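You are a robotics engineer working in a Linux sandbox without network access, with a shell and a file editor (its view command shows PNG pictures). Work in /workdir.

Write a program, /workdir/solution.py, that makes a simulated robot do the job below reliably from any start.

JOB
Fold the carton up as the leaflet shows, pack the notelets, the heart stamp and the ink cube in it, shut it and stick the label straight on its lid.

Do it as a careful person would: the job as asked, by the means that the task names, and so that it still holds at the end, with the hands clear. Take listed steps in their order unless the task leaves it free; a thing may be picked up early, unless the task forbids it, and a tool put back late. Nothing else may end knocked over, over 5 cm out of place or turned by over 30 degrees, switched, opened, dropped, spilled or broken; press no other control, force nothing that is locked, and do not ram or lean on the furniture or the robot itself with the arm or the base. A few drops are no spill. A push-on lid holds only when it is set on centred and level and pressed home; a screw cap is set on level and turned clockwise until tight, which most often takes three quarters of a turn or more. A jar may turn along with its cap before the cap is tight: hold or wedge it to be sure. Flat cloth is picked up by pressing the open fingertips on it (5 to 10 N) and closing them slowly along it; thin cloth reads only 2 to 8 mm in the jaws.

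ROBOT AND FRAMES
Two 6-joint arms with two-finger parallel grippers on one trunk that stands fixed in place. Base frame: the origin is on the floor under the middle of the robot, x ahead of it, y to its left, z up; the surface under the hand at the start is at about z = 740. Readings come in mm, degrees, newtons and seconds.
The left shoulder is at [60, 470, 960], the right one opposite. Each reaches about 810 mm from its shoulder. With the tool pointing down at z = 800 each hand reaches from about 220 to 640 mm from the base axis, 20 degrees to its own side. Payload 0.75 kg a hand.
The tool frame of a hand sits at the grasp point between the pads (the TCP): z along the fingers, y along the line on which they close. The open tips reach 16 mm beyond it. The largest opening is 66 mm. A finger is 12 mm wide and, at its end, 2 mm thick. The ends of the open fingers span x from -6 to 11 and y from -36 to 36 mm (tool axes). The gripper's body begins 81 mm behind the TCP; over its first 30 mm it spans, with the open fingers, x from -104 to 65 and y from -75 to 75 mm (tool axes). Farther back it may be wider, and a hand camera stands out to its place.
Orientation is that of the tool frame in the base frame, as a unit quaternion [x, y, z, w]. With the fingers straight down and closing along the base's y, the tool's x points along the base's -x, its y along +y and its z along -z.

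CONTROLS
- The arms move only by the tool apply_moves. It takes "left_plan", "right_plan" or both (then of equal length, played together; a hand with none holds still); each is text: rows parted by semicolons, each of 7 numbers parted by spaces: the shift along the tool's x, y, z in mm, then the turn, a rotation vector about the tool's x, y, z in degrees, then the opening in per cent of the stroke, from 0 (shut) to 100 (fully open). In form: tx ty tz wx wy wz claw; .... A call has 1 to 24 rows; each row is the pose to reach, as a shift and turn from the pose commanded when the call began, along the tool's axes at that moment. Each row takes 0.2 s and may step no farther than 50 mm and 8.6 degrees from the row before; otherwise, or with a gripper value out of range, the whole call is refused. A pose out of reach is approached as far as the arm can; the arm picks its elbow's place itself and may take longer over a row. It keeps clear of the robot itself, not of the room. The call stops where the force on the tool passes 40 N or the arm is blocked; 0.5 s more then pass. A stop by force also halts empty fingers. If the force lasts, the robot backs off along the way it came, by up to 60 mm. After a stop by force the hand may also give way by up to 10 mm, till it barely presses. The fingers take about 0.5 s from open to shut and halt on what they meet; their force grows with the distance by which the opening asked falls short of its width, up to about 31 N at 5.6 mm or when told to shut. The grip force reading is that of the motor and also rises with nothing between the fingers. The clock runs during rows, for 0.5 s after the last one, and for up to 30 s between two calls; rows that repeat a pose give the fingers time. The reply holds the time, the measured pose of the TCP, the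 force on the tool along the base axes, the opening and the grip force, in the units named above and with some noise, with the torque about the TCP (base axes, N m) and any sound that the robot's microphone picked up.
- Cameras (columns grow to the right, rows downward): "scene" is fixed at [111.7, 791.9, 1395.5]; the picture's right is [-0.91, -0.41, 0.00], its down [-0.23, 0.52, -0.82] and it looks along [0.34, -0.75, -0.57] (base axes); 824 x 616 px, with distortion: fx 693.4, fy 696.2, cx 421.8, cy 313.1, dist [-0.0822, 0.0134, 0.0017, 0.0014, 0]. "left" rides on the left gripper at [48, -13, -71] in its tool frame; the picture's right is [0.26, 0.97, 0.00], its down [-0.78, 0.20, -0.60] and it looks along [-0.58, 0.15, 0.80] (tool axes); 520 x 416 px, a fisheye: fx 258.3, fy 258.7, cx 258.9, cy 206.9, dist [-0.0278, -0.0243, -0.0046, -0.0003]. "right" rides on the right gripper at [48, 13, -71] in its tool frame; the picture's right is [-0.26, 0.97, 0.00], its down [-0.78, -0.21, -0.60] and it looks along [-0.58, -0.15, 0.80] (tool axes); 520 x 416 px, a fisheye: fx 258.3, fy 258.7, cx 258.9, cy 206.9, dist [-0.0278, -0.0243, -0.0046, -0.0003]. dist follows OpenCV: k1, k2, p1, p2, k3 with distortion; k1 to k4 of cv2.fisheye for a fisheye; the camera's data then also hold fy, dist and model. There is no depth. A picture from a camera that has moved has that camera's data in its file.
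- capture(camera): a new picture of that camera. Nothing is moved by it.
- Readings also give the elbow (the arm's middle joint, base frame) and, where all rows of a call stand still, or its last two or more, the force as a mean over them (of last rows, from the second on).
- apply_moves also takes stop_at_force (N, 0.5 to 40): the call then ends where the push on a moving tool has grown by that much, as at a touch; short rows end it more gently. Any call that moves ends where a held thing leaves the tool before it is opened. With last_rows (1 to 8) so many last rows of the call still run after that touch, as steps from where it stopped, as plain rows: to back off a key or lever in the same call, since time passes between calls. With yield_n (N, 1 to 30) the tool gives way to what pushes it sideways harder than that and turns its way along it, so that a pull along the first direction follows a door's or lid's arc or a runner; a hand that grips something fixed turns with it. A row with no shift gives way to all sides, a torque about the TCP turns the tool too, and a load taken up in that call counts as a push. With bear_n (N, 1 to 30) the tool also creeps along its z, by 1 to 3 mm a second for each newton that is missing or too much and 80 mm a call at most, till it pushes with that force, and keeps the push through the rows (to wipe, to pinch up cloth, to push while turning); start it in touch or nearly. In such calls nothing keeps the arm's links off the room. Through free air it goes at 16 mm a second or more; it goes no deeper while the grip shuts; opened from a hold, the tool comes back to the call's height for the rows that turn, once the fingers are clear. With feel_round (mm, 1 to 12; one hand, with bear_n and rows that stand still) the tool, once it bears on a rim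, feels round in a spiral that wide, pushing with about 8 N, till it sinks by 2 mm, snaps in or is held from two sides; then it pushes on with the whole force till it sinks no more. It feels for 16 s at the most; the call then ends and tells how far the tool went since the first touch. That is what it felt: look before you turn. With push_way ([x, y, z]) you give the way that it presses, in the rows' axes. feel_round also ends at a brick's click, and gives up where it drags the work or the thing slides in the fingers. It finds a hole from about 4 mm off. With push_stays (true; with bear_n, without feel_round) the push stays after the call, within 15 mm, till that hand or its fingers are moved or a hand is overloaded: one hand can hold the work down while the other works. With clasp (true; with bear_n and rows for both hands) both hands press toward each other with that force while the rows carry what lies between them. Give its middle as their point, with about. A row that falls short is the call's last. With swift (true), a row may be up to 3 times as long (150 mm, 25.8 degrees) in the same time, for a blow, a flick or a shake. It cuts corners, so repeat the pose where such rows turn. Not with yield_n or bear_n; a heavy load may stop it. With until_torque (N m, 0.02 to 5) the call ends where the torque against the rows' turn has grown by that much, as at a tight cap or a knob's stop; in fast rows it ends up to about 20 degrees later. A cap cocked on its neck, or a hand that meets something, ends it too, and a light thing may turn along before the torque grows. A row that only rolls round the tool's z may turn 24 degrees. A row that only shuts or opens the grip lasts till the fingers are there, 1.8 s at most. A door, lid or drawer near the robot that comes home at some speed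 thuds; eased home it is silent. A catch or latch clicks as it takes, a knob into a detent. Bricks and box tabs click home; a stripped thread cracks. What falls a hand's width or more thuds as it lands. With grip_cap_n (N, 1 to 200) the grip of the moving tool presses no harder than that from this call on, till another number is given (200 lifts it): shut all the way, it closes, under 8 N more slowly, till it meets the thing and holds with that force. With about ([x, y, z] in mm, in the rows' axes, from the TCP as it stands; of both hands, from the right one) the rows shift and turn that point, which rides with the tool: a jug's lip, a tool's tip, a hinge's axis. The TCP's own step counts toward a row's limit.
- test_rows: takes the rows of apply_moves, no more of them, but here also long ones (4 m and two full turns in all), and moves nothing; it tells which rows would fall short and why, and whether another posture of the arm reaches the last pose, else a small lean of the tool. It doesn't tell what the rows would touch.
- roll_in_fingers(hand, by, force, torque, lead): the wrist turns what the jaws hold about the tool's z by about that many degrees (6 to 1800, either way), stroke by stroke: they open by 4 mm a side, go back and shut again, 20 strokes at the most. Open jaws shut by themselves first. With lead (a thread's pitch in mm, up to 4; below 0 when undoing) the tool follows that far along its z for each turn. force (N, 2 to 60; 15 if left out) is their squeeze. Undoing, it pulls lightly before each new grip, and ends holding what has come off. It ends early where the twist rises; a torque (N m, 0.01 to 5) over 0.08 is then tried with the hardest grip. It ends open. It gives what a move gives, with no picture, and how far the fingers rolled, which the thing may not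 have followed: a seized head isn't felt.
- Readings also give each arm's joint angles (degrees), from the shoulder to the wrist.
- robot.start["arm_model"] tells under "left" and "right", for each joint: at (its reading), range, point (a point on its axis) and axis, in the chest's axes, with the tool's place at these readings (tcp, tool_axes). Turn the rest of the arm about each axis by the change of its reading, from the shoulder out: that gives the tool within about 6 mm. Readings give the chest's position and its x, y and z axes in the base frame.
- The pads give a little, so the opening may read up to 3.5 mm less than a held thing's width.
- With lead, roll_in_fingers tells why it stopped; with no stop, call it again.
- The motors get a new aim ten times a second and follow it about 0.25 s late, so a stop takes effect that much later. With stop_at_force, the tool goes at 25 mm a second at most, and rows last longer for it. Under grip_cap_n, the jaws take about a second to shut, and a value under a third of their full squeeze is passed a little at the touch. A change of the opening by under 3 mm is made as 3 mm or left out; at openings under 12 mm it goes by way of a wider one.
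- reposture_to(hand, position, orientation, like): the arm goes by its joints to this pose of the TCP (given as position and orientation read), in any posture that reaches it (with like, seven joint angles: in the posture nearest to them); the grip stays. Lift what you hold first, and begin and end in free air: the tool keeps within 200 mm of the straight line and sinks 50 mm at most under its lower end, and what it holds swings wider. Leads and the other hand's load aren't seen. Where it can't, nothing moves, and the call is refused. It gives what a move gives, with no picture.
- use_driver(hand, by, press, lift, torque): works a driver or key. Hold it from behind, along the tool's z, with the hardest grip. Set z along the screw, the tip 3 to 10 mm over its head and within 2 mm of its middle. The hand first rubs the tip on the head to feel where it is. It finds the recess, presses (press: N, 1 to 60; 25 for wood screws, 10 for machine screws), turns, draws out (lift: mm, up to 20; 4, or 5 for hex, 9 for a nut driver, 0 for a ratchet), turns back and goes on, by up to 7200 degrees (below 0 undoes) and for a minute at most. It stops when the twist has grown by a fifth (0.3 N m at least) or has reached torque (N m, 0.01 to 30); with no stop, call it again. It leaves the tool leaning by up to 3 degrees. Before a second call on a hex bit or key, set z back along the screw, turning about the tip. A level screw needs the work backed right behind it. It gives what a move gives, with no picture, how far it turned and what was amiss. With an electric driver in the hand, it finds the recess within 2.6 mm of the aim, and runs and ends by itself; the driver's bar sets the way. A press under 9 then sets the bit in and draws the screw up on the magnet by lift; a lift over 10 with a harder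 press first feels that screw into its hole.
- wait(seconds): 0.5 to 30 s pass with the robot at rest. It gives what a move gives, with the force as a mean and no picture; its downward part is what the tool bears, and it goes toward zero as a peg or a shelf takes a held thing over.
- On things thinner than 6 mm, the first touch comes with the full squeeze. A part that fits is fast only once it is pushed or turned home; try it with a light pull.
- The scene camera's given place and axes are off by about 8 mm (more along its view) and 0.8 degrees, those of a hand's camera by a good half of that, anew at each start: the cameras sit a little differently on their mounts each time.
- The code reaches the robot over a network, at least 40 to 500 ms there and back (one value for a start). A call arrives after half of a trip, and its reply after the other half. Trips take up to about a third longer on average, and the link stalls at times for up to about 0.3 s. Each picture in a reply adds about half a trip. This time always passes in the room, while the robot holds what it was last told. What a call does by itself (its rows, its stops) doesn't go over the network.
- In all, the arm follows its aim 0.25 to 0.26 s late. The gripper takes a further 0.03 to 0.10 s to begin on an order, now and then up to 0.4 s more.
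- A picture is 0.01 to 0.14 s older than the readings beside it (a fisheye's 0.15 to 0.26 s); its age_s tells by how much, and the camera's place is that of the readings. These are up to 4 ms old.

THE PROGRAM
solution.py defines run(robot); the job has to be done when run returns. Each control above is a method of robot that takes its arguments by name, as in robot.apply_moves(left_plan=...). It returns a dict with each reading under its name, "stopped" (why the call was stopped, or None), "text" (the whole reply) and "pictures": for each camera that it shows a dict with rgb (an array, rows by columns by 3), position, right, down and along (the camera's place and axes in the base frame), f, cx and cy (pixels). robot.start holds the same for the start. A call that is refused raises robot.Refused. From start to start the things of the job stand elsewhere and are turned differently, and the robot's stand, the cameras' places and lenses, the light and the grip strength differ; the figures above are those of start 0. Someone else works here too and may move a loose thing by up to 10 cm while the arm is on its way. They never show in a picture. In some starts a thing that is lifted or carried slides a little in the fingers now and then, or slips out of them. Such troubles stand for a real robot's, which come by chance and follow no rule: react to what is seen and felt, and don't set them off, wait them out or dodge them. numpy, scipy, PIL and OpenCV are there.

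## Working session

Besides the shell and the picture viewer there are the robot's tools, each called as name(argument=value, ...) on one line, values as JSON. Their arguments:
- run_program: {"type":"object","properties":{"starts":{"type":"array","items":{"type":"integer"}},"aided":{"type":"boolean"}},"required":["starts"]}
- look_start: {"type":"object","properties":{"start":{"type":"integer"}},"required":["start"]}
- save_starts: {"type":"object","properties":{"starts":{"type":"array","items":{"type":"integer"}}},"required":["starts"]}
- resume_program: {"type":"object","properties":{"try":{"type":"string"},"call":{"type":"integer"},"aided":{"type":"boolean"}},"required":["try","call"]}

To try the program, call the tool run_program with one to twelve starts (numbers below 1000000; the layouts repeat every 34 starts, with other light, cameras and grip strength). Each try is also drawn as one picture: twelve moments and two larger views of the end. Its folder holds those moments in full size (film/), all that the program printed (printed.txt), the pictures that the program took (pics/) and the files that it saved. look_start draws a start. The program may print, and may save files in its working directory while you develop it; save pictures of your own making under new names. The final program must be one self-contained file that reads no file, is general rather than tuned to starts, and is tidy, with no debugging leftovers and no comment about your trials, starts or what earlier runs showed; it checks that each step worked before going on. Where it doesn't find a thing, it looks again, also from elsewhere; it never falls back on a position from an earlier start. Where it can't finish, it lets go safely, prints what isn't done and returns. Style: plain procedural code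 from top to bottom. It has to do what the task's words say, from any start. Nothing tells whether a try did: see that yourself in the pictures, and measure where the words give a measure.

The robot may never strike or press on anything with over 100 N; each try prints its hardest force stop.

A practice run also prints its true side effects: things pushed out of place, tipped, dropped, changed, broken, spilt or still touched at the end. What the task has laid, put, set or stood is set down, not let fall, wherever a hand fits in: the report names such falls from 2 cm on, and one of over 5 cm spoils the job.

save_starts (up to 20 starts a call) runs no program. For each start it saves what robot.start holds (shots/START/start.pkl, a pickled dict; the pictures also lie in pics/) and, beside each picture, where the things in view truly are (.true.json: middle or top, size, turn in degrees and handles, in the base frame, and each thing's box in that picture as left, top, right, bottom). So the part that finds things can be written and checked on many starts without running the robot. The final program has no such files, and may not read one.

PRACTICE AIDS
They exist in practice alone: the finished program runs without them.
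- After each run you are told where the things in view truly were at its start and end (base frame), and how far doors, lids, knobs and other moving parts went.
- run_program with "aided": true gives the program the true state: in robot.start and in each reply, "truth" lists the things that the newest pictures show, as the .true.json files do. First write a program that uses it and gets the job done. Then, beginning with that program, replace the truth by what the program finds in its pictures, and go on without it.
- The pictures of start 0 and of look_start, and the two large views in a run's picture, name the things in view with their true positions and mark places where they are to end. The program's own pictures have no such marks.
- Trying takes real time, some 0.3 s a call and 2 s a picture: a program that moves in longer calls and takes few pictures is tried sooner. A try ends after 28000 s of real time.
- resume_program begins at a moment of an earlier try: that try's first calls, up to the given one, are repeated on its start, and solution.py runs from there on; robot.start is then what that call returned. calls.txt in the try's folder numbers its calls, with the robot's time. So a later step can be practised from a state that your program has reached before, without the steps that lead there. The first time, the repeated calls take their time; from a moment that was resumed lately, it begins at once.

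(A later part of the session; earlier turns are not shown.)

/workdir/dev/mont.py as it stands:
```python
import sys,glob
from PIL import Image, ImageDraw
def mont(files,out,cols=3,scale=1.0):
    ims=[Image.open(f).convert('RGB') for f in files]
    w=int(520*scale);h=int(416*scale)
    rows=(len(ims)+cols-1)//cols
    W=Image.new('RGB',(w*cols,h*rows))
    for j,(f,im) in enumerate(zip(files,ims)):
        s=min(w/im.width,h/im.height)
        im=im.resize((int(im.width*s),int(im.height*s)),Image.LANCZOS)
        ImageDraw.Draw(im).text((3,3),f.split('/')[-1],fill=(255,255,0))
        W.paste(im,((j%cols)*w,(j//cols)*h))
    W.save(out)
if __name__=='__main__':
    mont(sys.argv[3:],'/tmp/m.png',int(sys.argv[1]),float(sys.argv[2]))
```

View /tmp/m.png

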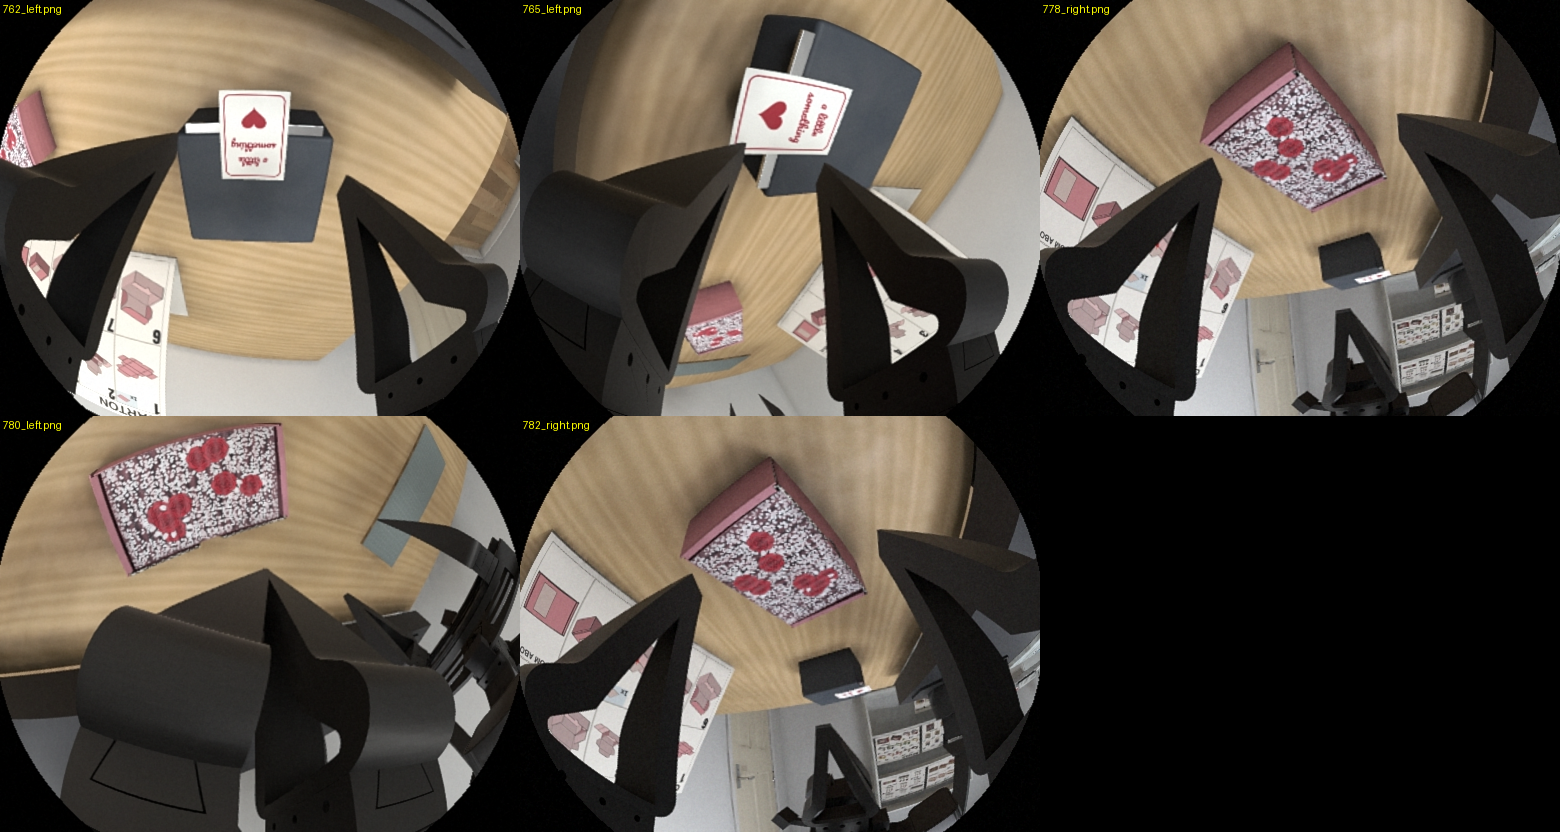

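```bash
cd /workdir/runs/078_start159; grep -n "#20\|#21" log.txt; awk '/#20 /,/#21 /' log.txt | sed "s/[][']//g" | sed -E 's/  +/ /g' | cut -c1-200 | head -70; ls; tail -30 printed.txt | cut -c1-300
```

```text
732:#20 stick_label call 701 t 1288
773:#21 smooth_label call 738 t 1363
#20 stick_label call 701 t 1288
 702 peel_label, view_thing, travel 
 703 look, look, wait 
 top label 288.5 392.4 815.5 283.1 0.92 704 true 
 705 stick_label, peel_label, travel l-350.9 35.7 121.9 e 3.3 -1.1 4.4 w29.6 g0 f 5. -4. 0. 
 706 look, look, wait l-350.9 35.4 121.7 e 3.3 -1.5 4.3 w29.6 g0 f 4. -3. 0. 
 top label 290.1 392.7 815.5 283.3 0.92 707 true 
 708 stick_label, peel_label, go l-350.7 38.6 77.7 e 3. -1.9 2.4 w29.6 g0 f 0. -2. 4. 
 709 stick_label, peel_label, settle l-354.1 39.2 74.8 e-0.4 -1.4 -0.5 w29.6 g0 f-0. -0. 2. 
 710 stick_label, peel_label, settle l-353.3 43.8 76.6 e0.4 3.2 1.3 w29.6 g0 f-2. 5. 2. 
 711 stick_label, peel_label, settle l-351.6 42. 79.6 e2.2 1.5 4.4 w29.6 g0 f 4. -4. -3. 
 712 stick_label, peel_label, go l-349.1 58.6 88.9 e1.9 2.3 3.6 w29.6 g0 f 0. -0. -6. 
 713 stick_label, peel_label l-351.1 49.2 87.4 e1.5 2. 4.2 w0.0 g21 f 5. -4. -4. 
 714 stick_label, peel_label, go 
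 715 stick_label, stand_aside, travel 
 716 label_in_hand, label_in_hand, travel 
 717 label_in_hand, visit, travel r 88.6 -53.2 134.5 e-2.6 0.3 4.3 w65.8 g0 f-7. -7. 0. 
 718 look, look, wait r 88.4 -52.8 134.7 e-2.8 0.7 4.5 w65.8 g0 f-7. -6. 0. 
 top peeled label 17.5 67.3 0. 117.3 0.33 719 true 
 in hand (62, 0, 180) None 0.33
 720 look, look, wait r 88.3 -52.6 134.9 e-2.9 0.9 4.7 w65.8 g0 f-6. -6. 0. 
 top label 384.3 42.9 815.5 303.8 0.41 721 true 
 no label 0.41 721
 722 look, look, wait r 88. -52.2 135.1 e-3.2 1.4 4.9 w65.8 g0 f-4. -5. 1. 
 top label 305.2 394.9 815.5 282.8 0.60 723 true 
 no label 0.60 723
 724 carry, visit, travel 
 725 stick_label, carry, travel l 19. 11.6 139.9 e-1.2 3.9 -1.9 w0.0 g21 f-5. 12. 0. 
 726 look, look, wait l 19.2 11.7 140. e-1. 4. -1.8 w0.0 g21 f-5. 11. -0. 
 727 r q0.88 364 45 -67 eNone 
 728 stick_label, stand_aside, travel 
 729 stick_label, go l 19.2 12.9 112.8 e-0.8 5.1 -1.9 w0.0 g22 f 1. -2. 3. 
 730 stick_label, settle l 18.3 9.5 112.3 e-1.7 1.8 -2.4 w0.0 g21 f 6. -12. -2. 
 731 stick_label, settle l 20.8 8.1 113.7 e 0.8 0.3 -1. w0.0 g21 f 0. 0. -6. 
 732 stick_label, go l 20.4 8.6 105. e 0.4 0.9 -0.7 w0.0 g21 f-1. 4. 1. 
 733 stick_label l 19.5 -19. 58. e-0.5 0.5 0.8 w0.0 g21 f 1. -2. 3. 
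 734 stick_label l17.6 -7.8 59. e-2.4 1.4 -3.7 w23.8 g0 f 3. -8. -4. 
 735 stick_label, go l19.1 -2.7 56.2 e-0.9 4. 1. w23.8 g0 f-9. 11. 0. 
 736 stick_label l 19.1 -10.5 53.3 e-0.9 6.1 -0.3 w44.1 g0 f 11. -12. 5. 
 737 stick_label, go l 18.5 -16.5 57.9 e-1.5 0.1 -3.7 w44.1 g0 f 1. -2. -6. 
 738 stick_label, go l 19.3 -16.7 89.9 e-0.7 -0.1 -3.7 w44.1 g0 f 1. -1. -6. 
#21 smooth_label call 738 t 1363
calls.txt
film
film.png
log.txt
loud.txt
mark_0.pkl
mark_1.pkl
mark_10.pkl
mark_11.pkl
mark_12.pkl
mark_13.pkl
mark_14.pkl
mark_15.pkl
mark_16.pkl
mark_17.pkl
mark_18.pkl
mark_19.pkl
mark_2.pkl
mark_20.pkl
mark_21.pkl
mark_3.pkl
mark_4.pkl
mark_5.pkl
mark_6.pkl
mark_7.pkl
mark_8.pkl
mark_9.pkl
pics
printed.txt
solution.py
top_4_hea.pkl
top_4_ink.pkl
top_4_not.pkl
top_544_not.pkl
top_547_not.pkl
top_560_not.pkl
top_565_pac.pkl
top_570_ink.pkl
top_573_ink.pkl
top_587_ink.pkl
top_592_pac.pkl
top_596_hea.pkl
top_599_hea.pkl
top_612_hea.pkl
top_617_pac.pkl
top_704_lab.pkl
top_707_lab.pkl
top_719_pee.pkl
top_721_lab.pkl
top_723_lab.pkl
top_765_pee.pkl
top_804_pee.pkl
top_857_pee.pkl
top_8_lab.pkl
top_910_pee.pkl
top_963_pee.pkl
trk_103.pkl
trk_106.pkl
trk_111.pkl
trk_122.pkl
trk_136.pkl
trk_142.pkl
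trk_158.pkl
trk_161.pkl
trk_177.pkl
trk_180.pkl
trk_185.pkl
trk_201.pkl
trk_207.pkl
trk_212.pkl
trk_223.pkl
trk_229.pkl
trk_234.pkl
trk_246.pkl
trk_248.pkl
trk_260.pkl
trk_266.pkl
trk_271.pkl
trk_284.pkl
trk_290.pkl
trk_301.pkl
trk_304.pkl
trk_309.pkl
trk_321.pkl
trk_328.pkl
trk_334.pkl
trk_345.pkl
trk_357.pkl
trk_364.pkl
trk_370.pkl
trk_381.pkl
trk_393.pkl
trk_395.pkl
trk_410.pkl
trk_417.pkl
trk_423.pkl
trk_438.pkl
trk_446.pkl
trk_456.pkl
trk_470.pkl
trk_476.pkl
trk_486.pkl
trk_500.pkl
trk_506.pkl
trk_517.pkl
trk_52.pkl
trk_521.pkl
trk_527.pkl
trk_538.pkl
trk_554.pkl
trk_57.pkl
trk_581.pkl
trk_606.pkl
trk_621.pkl
trk_627.pkl
trk_639.pkl
trk_642.pkl
trk_648.pkl
trk_660.pkl
trk_663.pkl
trk_674.pkl
trk_677.pkl
trk_68.pkl
trk_683.pkl
trk_701.pkl
trk_727.pkl
trk_741.pkl
trk_768.pkl
trk_777.pkl
trk_780.pkl
trk_807.pkl
trk_81.pkl
trk_816.pkl
trk_820.pkl
trk_830.pkl
trk_833.pkl
trk_860.pkl
trk_869.pkl
trk_87.pkl
trk_873.pkl
trk_883.pkl
trk_886.pkl
trk_913.pkl
trk_921.pkl
trk_926.pkl
trk_936.pkl
trk_939.pkl
trk_966.pkl
Trouble: the lid does not come up between the fingers
Trouble: the lid does not come up between the fingers
Trouble: the label is not seen on the lid
Trouble: the label is not seen on the lid
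Trouble: the label is not seen on the lid
Trouble: the label is not seen on the lid
Trouble: the label is not seen on the lid
Not done: pressing the label down
end call 974 t 1718
```

```bash
cd /workdir/runs/; for r in 078_start*; do echo $r; awk '/#20 /,/in hand/' $r/log.txt | grep "peel_label\|top lab\|in hand" | sed "s/[][']//g" | sed -E 's/  +/ /g' | cut -c1-150 ; done | head -150
```

```text
078_start136
 699 peel_label, view_thing, travel 
 top label 404.3 382.1 815.5 307.3 0.92 701 true 
 702 stick_label, peel_label, travel l-288.2 85.4 120.9 e 0.8 -0.2 1.9 w29.8 g0 f 1. -1. 4. 
 top label 406.4 383.5 815.5 307.2 0.93 704 true 
 705 stick_label, peel_label, go l-289.8 89. 77.7 e 1.3 -0.9 0.8 w29.8 g0 f 2. -1. 3. 
 706 stick_label, peel_label, settle l-291.2 90.1 76.8 e-0.2 0.2 -0.1 w29.8 g0 f 2. -3. 2. 
 707 stick_label, peel_label, go l-296.2 105.7 89.3 e1.5 1.2 2.5 w29.8 g0 f-1. 1. -5. 
 708 stick_label, peel_label l-294.3 98.7 85.4 e-0.1 1.8 2.1 w0.0 g33 f-0. 2. 5. 
 709 stick_label, peel_label, go 
 in hand (55, 0, 180) ((55, 0, 180), np.float64(0.29465921900958403), 58) 0.85
078_start137
 666 peel_label, view_thing, travel 
 top label 387.6 382. 815.5 292.5 0.93 668 true 
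 669 stick_label, peel_label, travel l-289.7 102.4 122.7 e1.6 0.3 3.7 w29.7 g0 f 4. -2. -3. 
 top label 386.6 382.1 815.5 292.4 0.94 671 true 
 672 stick_label, peel_label, go l-291.3 103.5 78.8 e0.8 0.2 2. w29.7 g0 f 1. -2. 3. 
 673 stick_label, peel_label, settle l-290.7 103.5 77.6 e1.3 0.3 0.8 w29.7 g0 f 2. -1. 4. 
 674 stick_label, peel_label, settle l-292.4 103.2 76.2 e-0.4 -0.1 -0.6 w29.7 g0 f 1. -1. 2. 
 675 stick_label, peel_label, go l-290.5 119.3 87.4 e1. 0.1 0.6 w29.7 g0 f-0. 0. -6. 
 676 stick_label, peel_label l-292. 112.6 84.7 e-0.2 1.6 1.5 w0.3 g21 f 6. -3. -0. 
 677 stick_label, peel_label, go 
 in hand (55, 0, 180) ((55, 0, 180), np.float64(0.0), 58) 0.83
078_start138
078_start142
 653 peel_label, view_thing, travel 
 top label 354.8 413.4 815.5 307.6 0.91 655 true 
 656 stick_label, peel_label, travel l-367.4 91.1 120. e1.4 0.1 1. w29.6 g0 f 1. -1. 4. 
 top label 354.4 413.7 815.5 307.6 0.92 658 true 
 659 stick_label, peel_label, go l-368.7 92.7 78.9 e1.5 0.1 2.1 w29.6 g0 f 1. -3. 4. 
 660 stick_label, peel_label, settle l-370.7 92.7 76.2 e-0.5 0.1 -0.6 w29.6 g0 f0. 1. 2. 
 661 stick_label, peel_label, settle l-367.8 93.3 80. e2.4 0.8 3.2 w29.6 g0 f-1. 1. -7. 
 662 stick_label, peel_label, settle l-369. 92.6 78.2 e 1.2 -0. 1.3 w29.6 g0 f 1. -2. 4. 
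 663 stick_label, peel_label, go l-371.7 106.7 88.3 e 3.2 -1.1 1.4 w29.8 g1 f-2. -0. -6. 
 664 stick_label, peel_label l-371.4 101.7 84.4 e1.1 1.7 1.2 w0.0 g33 f 1. -1. 3. 
 665 stick_label, peel_label, go 
 in hand (55, 0, 180) ((55, 0, 180), np.float64(0.0), 58) 0.83
078_start146
 721 peel_label, view_thing, travel 
 top label 336.6 273.2 815.5 262.6 0.92 723 true 
 738 stick_label, peel_label, travel l-222.1 -110.7 123.5 e0.9 0.6 4.5 w29.6 g0 f 3. -5. -3. 
 top label 334.2 274.5 815.5 262.9 0.90 740 true 
 741 stick_label, peel_label, go l-223.9 -112. 78.3 e 0.1 -0.1 1.5 w29.6 g0 f 0. -0. 3. 
 742 stick_label, peel_label, settle l-222.8 -110.8 77.7 e1.2 1.1 0.9 w29.6 g0 f-1. 5. 2. 
 743 stick_label, peel_label, settle l-224.3 -111.8 76.8 e-0.3 0.1 -0. w29.6 g0 f 0. -2. 1. 
 744 stick_label, peel_label, go l-224. -96.6 86.9 e 1.2 -0.7 0.1 w30.0 g1 f-2. 1. -4. 
 745 stick_label, peel_label l-224.5 -100.6 87.7 e0.1 3.6 4.5 w0.0 g33 f 4. -4. 0. 
 746 stick_label, peel_label, go 
 in hand (55, 0, 180) ((55, 0, 180), np.float64(0.0), 58) 0.85
078_start147
 662 peel_label, view_thing, travel 
 top label 378.3 382.6 815.5 236.9 0.91 664 true 
 678 stick_label, peel_label, travel l-236.8 61. 121.1 e-0.1 0.1 2. w29.9 g0 f 1. -1. 3. 
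 top label 378.2 383. 815.5 237. 0.90 680 true 
 681 stick_label, peel_label, go l-235.2 62.6 77.1 e0.7 0.2 0.2 w29.9 g0 f 1. -1. 4. 
 682 stick_label, peel_label, settle l-235.3 62.6 77.1 e0.6 0.3 0.2 w29.9 g0 f-0. -1. 3. 
 683 stick_label, peel_label, go l-222.5 76.2 91.1 e2.1 2.6 4.2 w29.9 g0 f-2. 1. -5. 
 684 stick_label, peel_label l-228.8 69.5 87.8 e1.7 1.7 4.5 w0.3 g33 f 5. -3. 0. 
 685 stick_label, peel_label, go 
 in hand (55, -32, 180) ((55, -32, 180), np.float64(0.0), 58) 0.85
078_start148
 680 peel_label, view_thing, travel 
 top label 345.5 248.2 815.5 297.4 0.89 682 true 
 697 stick_label, peel_label, travel l-182.4 -90.9 119.4 e 0.7 -1. 0.6 w29.8 g0 f-0. -1. 4. 
 top label 344.1 248. 815.5 297.6 0.89 699 true 
 700 stick_label, peel_label, go l-183.6 -89.9 77.7 e 0.5 -0.3 0.8 w29.8 g0 f-0. -1. 4. 
 701 stick_label, peel_label, settle l-183.4 -89.8 76.2 e 0.6 -0.2 -0.7 w29.8 g0 f-0. -1. 4. 
 702 stick_label, peel_label, settle l-182.5 -88.4 77.6 e1.5 1.2 0.8 w29.8 g0 f-3. 6. 2. 
 703 stick_label, peel_label, settle l-182.7 -88.9 77.9 e1.4 0.7 1.1 w29.8 g0 f 3. -7. -4. 
 704 stick_label, peel_label, go l-191.2 -78.2 88. e 2.8 -1.1 1.1 w29.9 g1 f-2. 2. -6. 
 705 stick_label, peel_label l-188.1 -82.1 84.5 e0.7 1.5 1.2 w0.0 g32 f 2. -2. 2. 
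 706 stick_label, peel_label, go 
 in hand (55, 0, 180) ((55, 0, 180), np.float64(0.0), 58) 0.84
078_start149
 682 peel_label, view_thing, travel 
 top label 340.3 419.6 815.5 239.9 0.92 684 true 
 698 stick_label, peel_label, travel l-309.4 98.1 123.1 e2.3 0.3 5.7 w30.4 g0 f 5. -2. -1. 
 top label 339.6 420.6 815.5 240.3 0.91 700 true 
 701 stick_label, peel_label, go l-308.6 98.4 77.8 e 2.9 -0.3 2.5 w30.4 g0 f 1. -0. 3. 
 702 stick_label, peel_label, settle l-311.3 99.4 75.1 e 0.2 0.7 -0.2 w30.4 g0 f 1. -1. 3. 
 703 stick_label, peel_label, go l-297.7 111.8 87.9 e2.1 2.3 2.6 w30.7 g0 f-0. 1. -2. 
 704 stick_label, peel_label l-304.9 104.5 85.4 e1.7 1.2 2.1 w0.3 g32 f 5. -4. -0. 
 705 stick_label, peel_label, go 
 in hand (62, -24, 180) ((62, -24, 180), np.float64(0.0), 58) 0.80
078_start152
 812 peel_label, view_thing, travel 
 top label 340.4 366.9 815.5 294. 0.90 814 true 
 815 stick_label, peel_label, travel l-290.2 30.2 119.3 e-0. -0.1 0.2 w30.0 g0 f 2. -2. 2. 
 top label 341.2 367.8 815.5 294. 0.94 817 true 
 818 stick_label, peel_label, go l-289.7 34.8 78.2 e1.8 1.4 1.3 w30.0 g0 f 0. -2. 3. 
 819 stick_label, peel_label, settle l-293.3 34.7 76.2 e-1.9 1.3 -0.6 w30.0 g0 f 2. -1. 3. 
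 820 stick_label, peel_label, settle l-289.5 35. 80.9 e1.9 1.6 4. w30.0 g0 f 0. 1. -6. 
 821 stick_label, peel_label, settle l-290.1 33.1 78.7 e 1.3 -0.3 1.8 w30.0 g0 f1. 0. 3. 
 822 stick_label, peel_label, go l-291.4 48.5 90.1 e 2.7 -0.7 3.3 w30.0 g0 f-2. 1. -5. 
 823 stick_label, peel_label l-291.2 40.7 84.1 e 1.6 -0.3 0.9 w0.0 g26 f 2. -1. 3. 
 824 stick_label, peel_label, go 
 in hand (55, 0, 180) ((55, 0, 180), np.float64(0.5474756311256224), 58) 0.87
078_start153
 638 peel_label, view_thing, travel 
 top label 290. 319. 815.5 271.2 0.93 640 true 
 641 stick_label, peel_label, travel l-321.3 1.2 122.6 e2.6 0.9 5. w30.0 g0 f 4. -5. -1. 
 top label 291.2 318.7 815.5 271.5 0.92 643 true 
 644 stick_label, peel_label, go l-321.5 3.3 77.3 e1.2 0.1 2. w30.0 g0 f-1. -2. 4. 
 645 stick_label, peel_label, settle l-322.1 4.2 75.6 e0.6 1. 0.3 w30.0 g0 f 1. -1. 4. 
 646 stick_label, peel_label, settle l-320.9 3.8 77.9 e1.8 0.6 2.6 w30.0 g0 f 2. -5. -3. 
 647 stick_label, peel_label, settle l-320.9 3.5 76.7 e1.8 0.3 1.4 w30.0 g0 f-3. 4. -0. 
 648 stick_label, peel_label, go l-314.3 19.6 88.9 e3.2 1.3 3.6 w30.0 g0 f 0. 1. -6. 
 649 stick_label, peel_label l-318.7 11.7 87.7 e1.8 2.1 4.4 w0.4 g22 f 5. -2. -0. 
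 650 stick_label, peel_label, go 
 in hand (62, 0, 180) ((62, 0, 180), np.float64(2.3128064282243646), 58) 0.86
078_start157
078_start159
 702 peel_label, view_thing, travel 
 top label 288.5 392.4 815.5 283.1 0.92 704 true 
 705 stick_label, peel_label, travel l-350.9 35.7 121.9 e 3.3 -1.1 4.4 w29.6 g0 f 5. -4. 0. 
 top label 290.1 392.7 815.5 283.3 0.92 707 true 
 708 stick_label, peel_label, go l-350.7 38.6 77.7 e 3. -1.9 2.4 w29.6 g0 f 0. -2. 4. 
 709 stick_label, peel_label, settle l-354.1 39.2 74.8 e-0.4 -1.4 -0.5 w29.6 g0 f-0. -0. 2. 
 710 stick_label, peel_label, settle l-353.3 43.8 76.6 e0.4 3.2 1.3 w29.6 g0 f-2. 5. 2. 
 711 stick_label, peel_label, settle l-351.6 42. 79.6 e2.2 1.5 4.4 w29.6 g0 f 4. -4. -3. 
 712 stick_label, peel_label, go l-349.1 58.6 88.9 e1.9 2.3 3.6 w29.6 g0 f 0. -0. -6. 
 713 stick_label, peel_label l-351.1 49.2 87.4 e1.5 2. 4.2 w0.0 g21 f 5. -4. -4. 
 714 stick_label, peel_label, go 
 in hand (62, 0, 180) None 0.33
```

```bash
cd /workdir/runs/078_start159; ls film; sed -n 755,775p calls.txt | cut -c1-250; ls pics | tail -30
```

```text
00_0s.png
01_57s.png
02_105s.png
03_176s.png
04_272s.png
05_420s.png
06_590s.png
07_813s.png
08_1007s.png
09_1242s.png
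10_1451s.png
11_1718s.png
755 1391.2 s apply_moves
756 1392.5 s apply_moves
757 1393.9 s apply_moves
758 1395.2 s apply_moves
759 1396.7 s apply_moves
760 1397.9 s apply_moves
761 1399.4 s apply_moves
762 1400.7 s apply_moves
763 1402.5 s apply_moves
764 1403.7 s wait
765 1403.8 s capture
766 1407.6 s apply_moves
767 1408.8 s wait
768 1408.9 s capture
769 1409.9 s apply_moves
770 1411.4 s apply_moves
771 1413.0 s apply_moves
772 1413.9 s apply_moves
773 1415.4 s apply_moves
774 1417.0 s apply_moves
775 1418.3 s apply_moves
877_left.json
877_left.png
881_right.json
881_right.png
891_left.json
891_left.png
894_right.json
894_right.png
919_left.json
919_left.png
922_left.json
922_left.png
931_left.json
931_left.png
935_right.json
935_right.png
945_left.json
945_left.png
948_right.json
948_right.png
973_left.json
973_left.png
976_left.json
976_left.png
984_left.json
984_left.png
989_right.json
989_right.png
999_left.json
999_left.png
```

View /workdir/runs/078_start159/film.png

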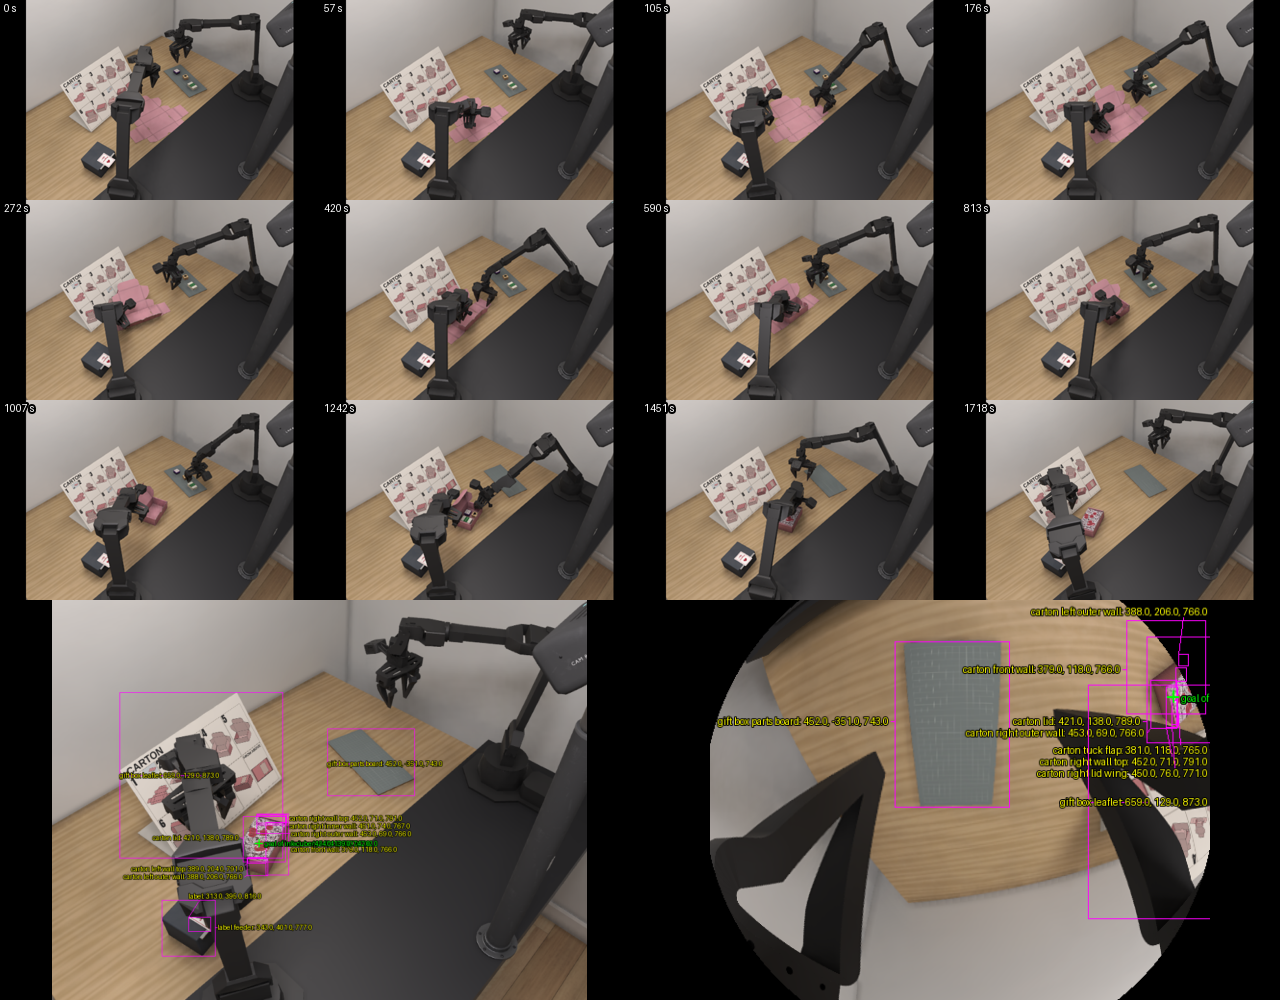

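```bash
cd /workdir/runs/078_start138; python3 /workdir/dev/mont.py 2 1.3 pics/698_right.png pics/677_right.png; cd ..; grep -h "top packed" 078_*/log.txt | awk '{print $3, $(NF-2)}' | sort | awk '{a[$1]=a[$1]" "$2} END{for(k in a) print k, a[k]}';  grep -h "top heart" 078_*/log.txt | awk '{print $(NF-2)}' | sort | tr '\n' ' '; echo;  grep -h "top ink" 078_*/log.txt | awk '{print $(NF-2)}' | sort | tr '\n' ' '; echo; grep -h "top note" 078_*/log.txt | awk '{print $(NF-2)}' | sort | tr '\n' ' '; echo; grep "top \|Trouble\|^#1[6-9]" 078_start138/log.txt | sed "s/[][']//g" | sed -E 's/  +/ /g' | cut -c1-100
```

```text
ink  0.76 0.79 0.81 0.82 0.83 0.83 0.84 0.84 0.85 0.85 0.86
notelets  0.77 0.86 0.89 0.90 0.90 0.91 0.93 0.94 0.94 0.94 0.94 0.95
heart  0.78 0.87 0.88 0.89 0.90 0.90 0.91 0.93 0.93 0.94 0.94 0.95
0.71 0.73 0.76 0.77 0.78 0.78 0.79 0.80 0.81 0.82 0.82 0.83 0.83 0.84 0.84 0.85 0.85 0.85 0.86 0.87 0.87 0.89 0.90 0.91 0.91 0.91 0.91 0.91 0.91 0.92 0.92 0.92 0.92 0.92 0.93 0.93 0.93 0.93 0.93 0.93 0.93 0.93 0.93 0.93 0.93 0.93 0.93 0.93 0.94 0.94 0.94 0.94 0.94 0.94 0.94 0.94 0.95 0.95 0.95 0.95 0.95 0.95 0.95 0.95 0.95 0.95 0.96 0.96 0.96 0.97 
0.23 0.41 0.56 0.62 0.67 0.74 0.77 0.77 0.81 0.81 0.81 0.82 0.83 0.83 0.83 0.83 0.83 0.83 0.83 0.83 0.84 0.84 0.84 0.84 0.85 0.85 0.85 0.85 0.85 0.86 0.86 0.86 0.86 0.86 0.87 0.88 0.88 0.88 0.88 0.89 0.90 0.90 0.90 0.90 0.91 0.91 0.91 0.92 0.92 0.92 0.92 0.92 0.93 0.93 0.93 0.93 0.94 
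0.68 0.71 0.72 0.73 0.73 0.75 0.75 0.77 0.78 0.78 0.80 0.82 0.87 0.90 0.90 0.90 0.90 0.90 0.91 0.91 0.92 0.92 0.92 0.92 0.92 0.93 0.93 0.93 0.93 0.94 0.94 0.94 0.94 0.94 0.94 0.94 0.94 0.94 0.94 0.95 0.95 0.95 0.95 0.95 0.95 0.95 0.95 0.96 0.96 0.96 0.96 0.96 0.96 0.96 0.97 0.97 0.97 0.97 0.97 0.97 0.97 0.97 
 top notelets 474.3 -404. 764. 94.9 0.90 4 true 
 top heart stamp 385.1 -395.2 768. 84.1 0.85 4 true 
 top ink cube 305.9 -411.3 765. 276.9 0.84 4 true 
 top label 333. 293.4 815.5 242.5 0.89 8 true 
 top notelets 475. -404.5 764. 94.7 0.90 4 true 
 top heart stamp 385.7 -395.6 768. 84. 0.85 4 true 
 top ink cube 306.9 -412. 765. 96.7 0.84 4 true 
 top label 333.4 293.8 815.5 242.5 0.89 8 true 
#16 pack notelets call 575 t 1048
 top notelets 476.1 -405.1 764. 94.6 0.93 581 true 
 top notelets 506.2 -401.4 764. 97.2 0.87 584 true 
Trouble: the notelets has been moved
 top notelets 506.1 -401.6 764. 96.8 0.92 596 true 
 top notelets 506.5 -401.4 764. 96.9 0.90 599 true 
 top notelets 373.6 13.2 816. 81.5 0.77 612 true 
 top packed notelets 394.1 13.5 759.5 80.1 0.77 617 true 
#17 pack_cube call 617 t 1109
 top heart stamp 385.6 -396.8 768. 83.8 0.86 621 true 
 top heart stamp 385.6 -396.7 768. 83.7 0.85 624 true 
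 top heart stamp 383. -37.6 820.9 168.4 0.77 637 true 
 top packed heart stamp 398.4 -39.4 763.5 169.4 0.78 642 true 
Trouble: the heart stamp does not lie in its place in the carton
 top heart stamp 398.5 -45.8 768. 167.9 0.80 654 true 
 top heart stamp 396.6 -38.7 768. 169.3 0.84 657 true 
 top heart stamp 430.2 89.7 768. 280. 0.71 691 true 
Trouble: the heart stamp is not where it was
 top heart stamp 396. -103.6 768. 167.6 0.82 704 true 
 top heart stamp 394.3 -98.9 768. 168.7 0.83 707 true 
 top heart stamp 407.1 -162.6 768. 168.3 0.87 739 true 
Trouble: the heart stamp has been moved
 top heart stamp 404.7 -164.5 768. 168.5 0.83 748 true 
 top heart stamp 415. -226.6 768. 160.6 0.87 780 true 
Trouble: the heart stamp has been moved
 top heart stamp 413.3 -227.8 768. 160.5 0.84 790 true 
 top heart stamp 444.7 -220.5 768. 199.7 0.82 809 true 
Trouble: the heart stamp has been moved
```

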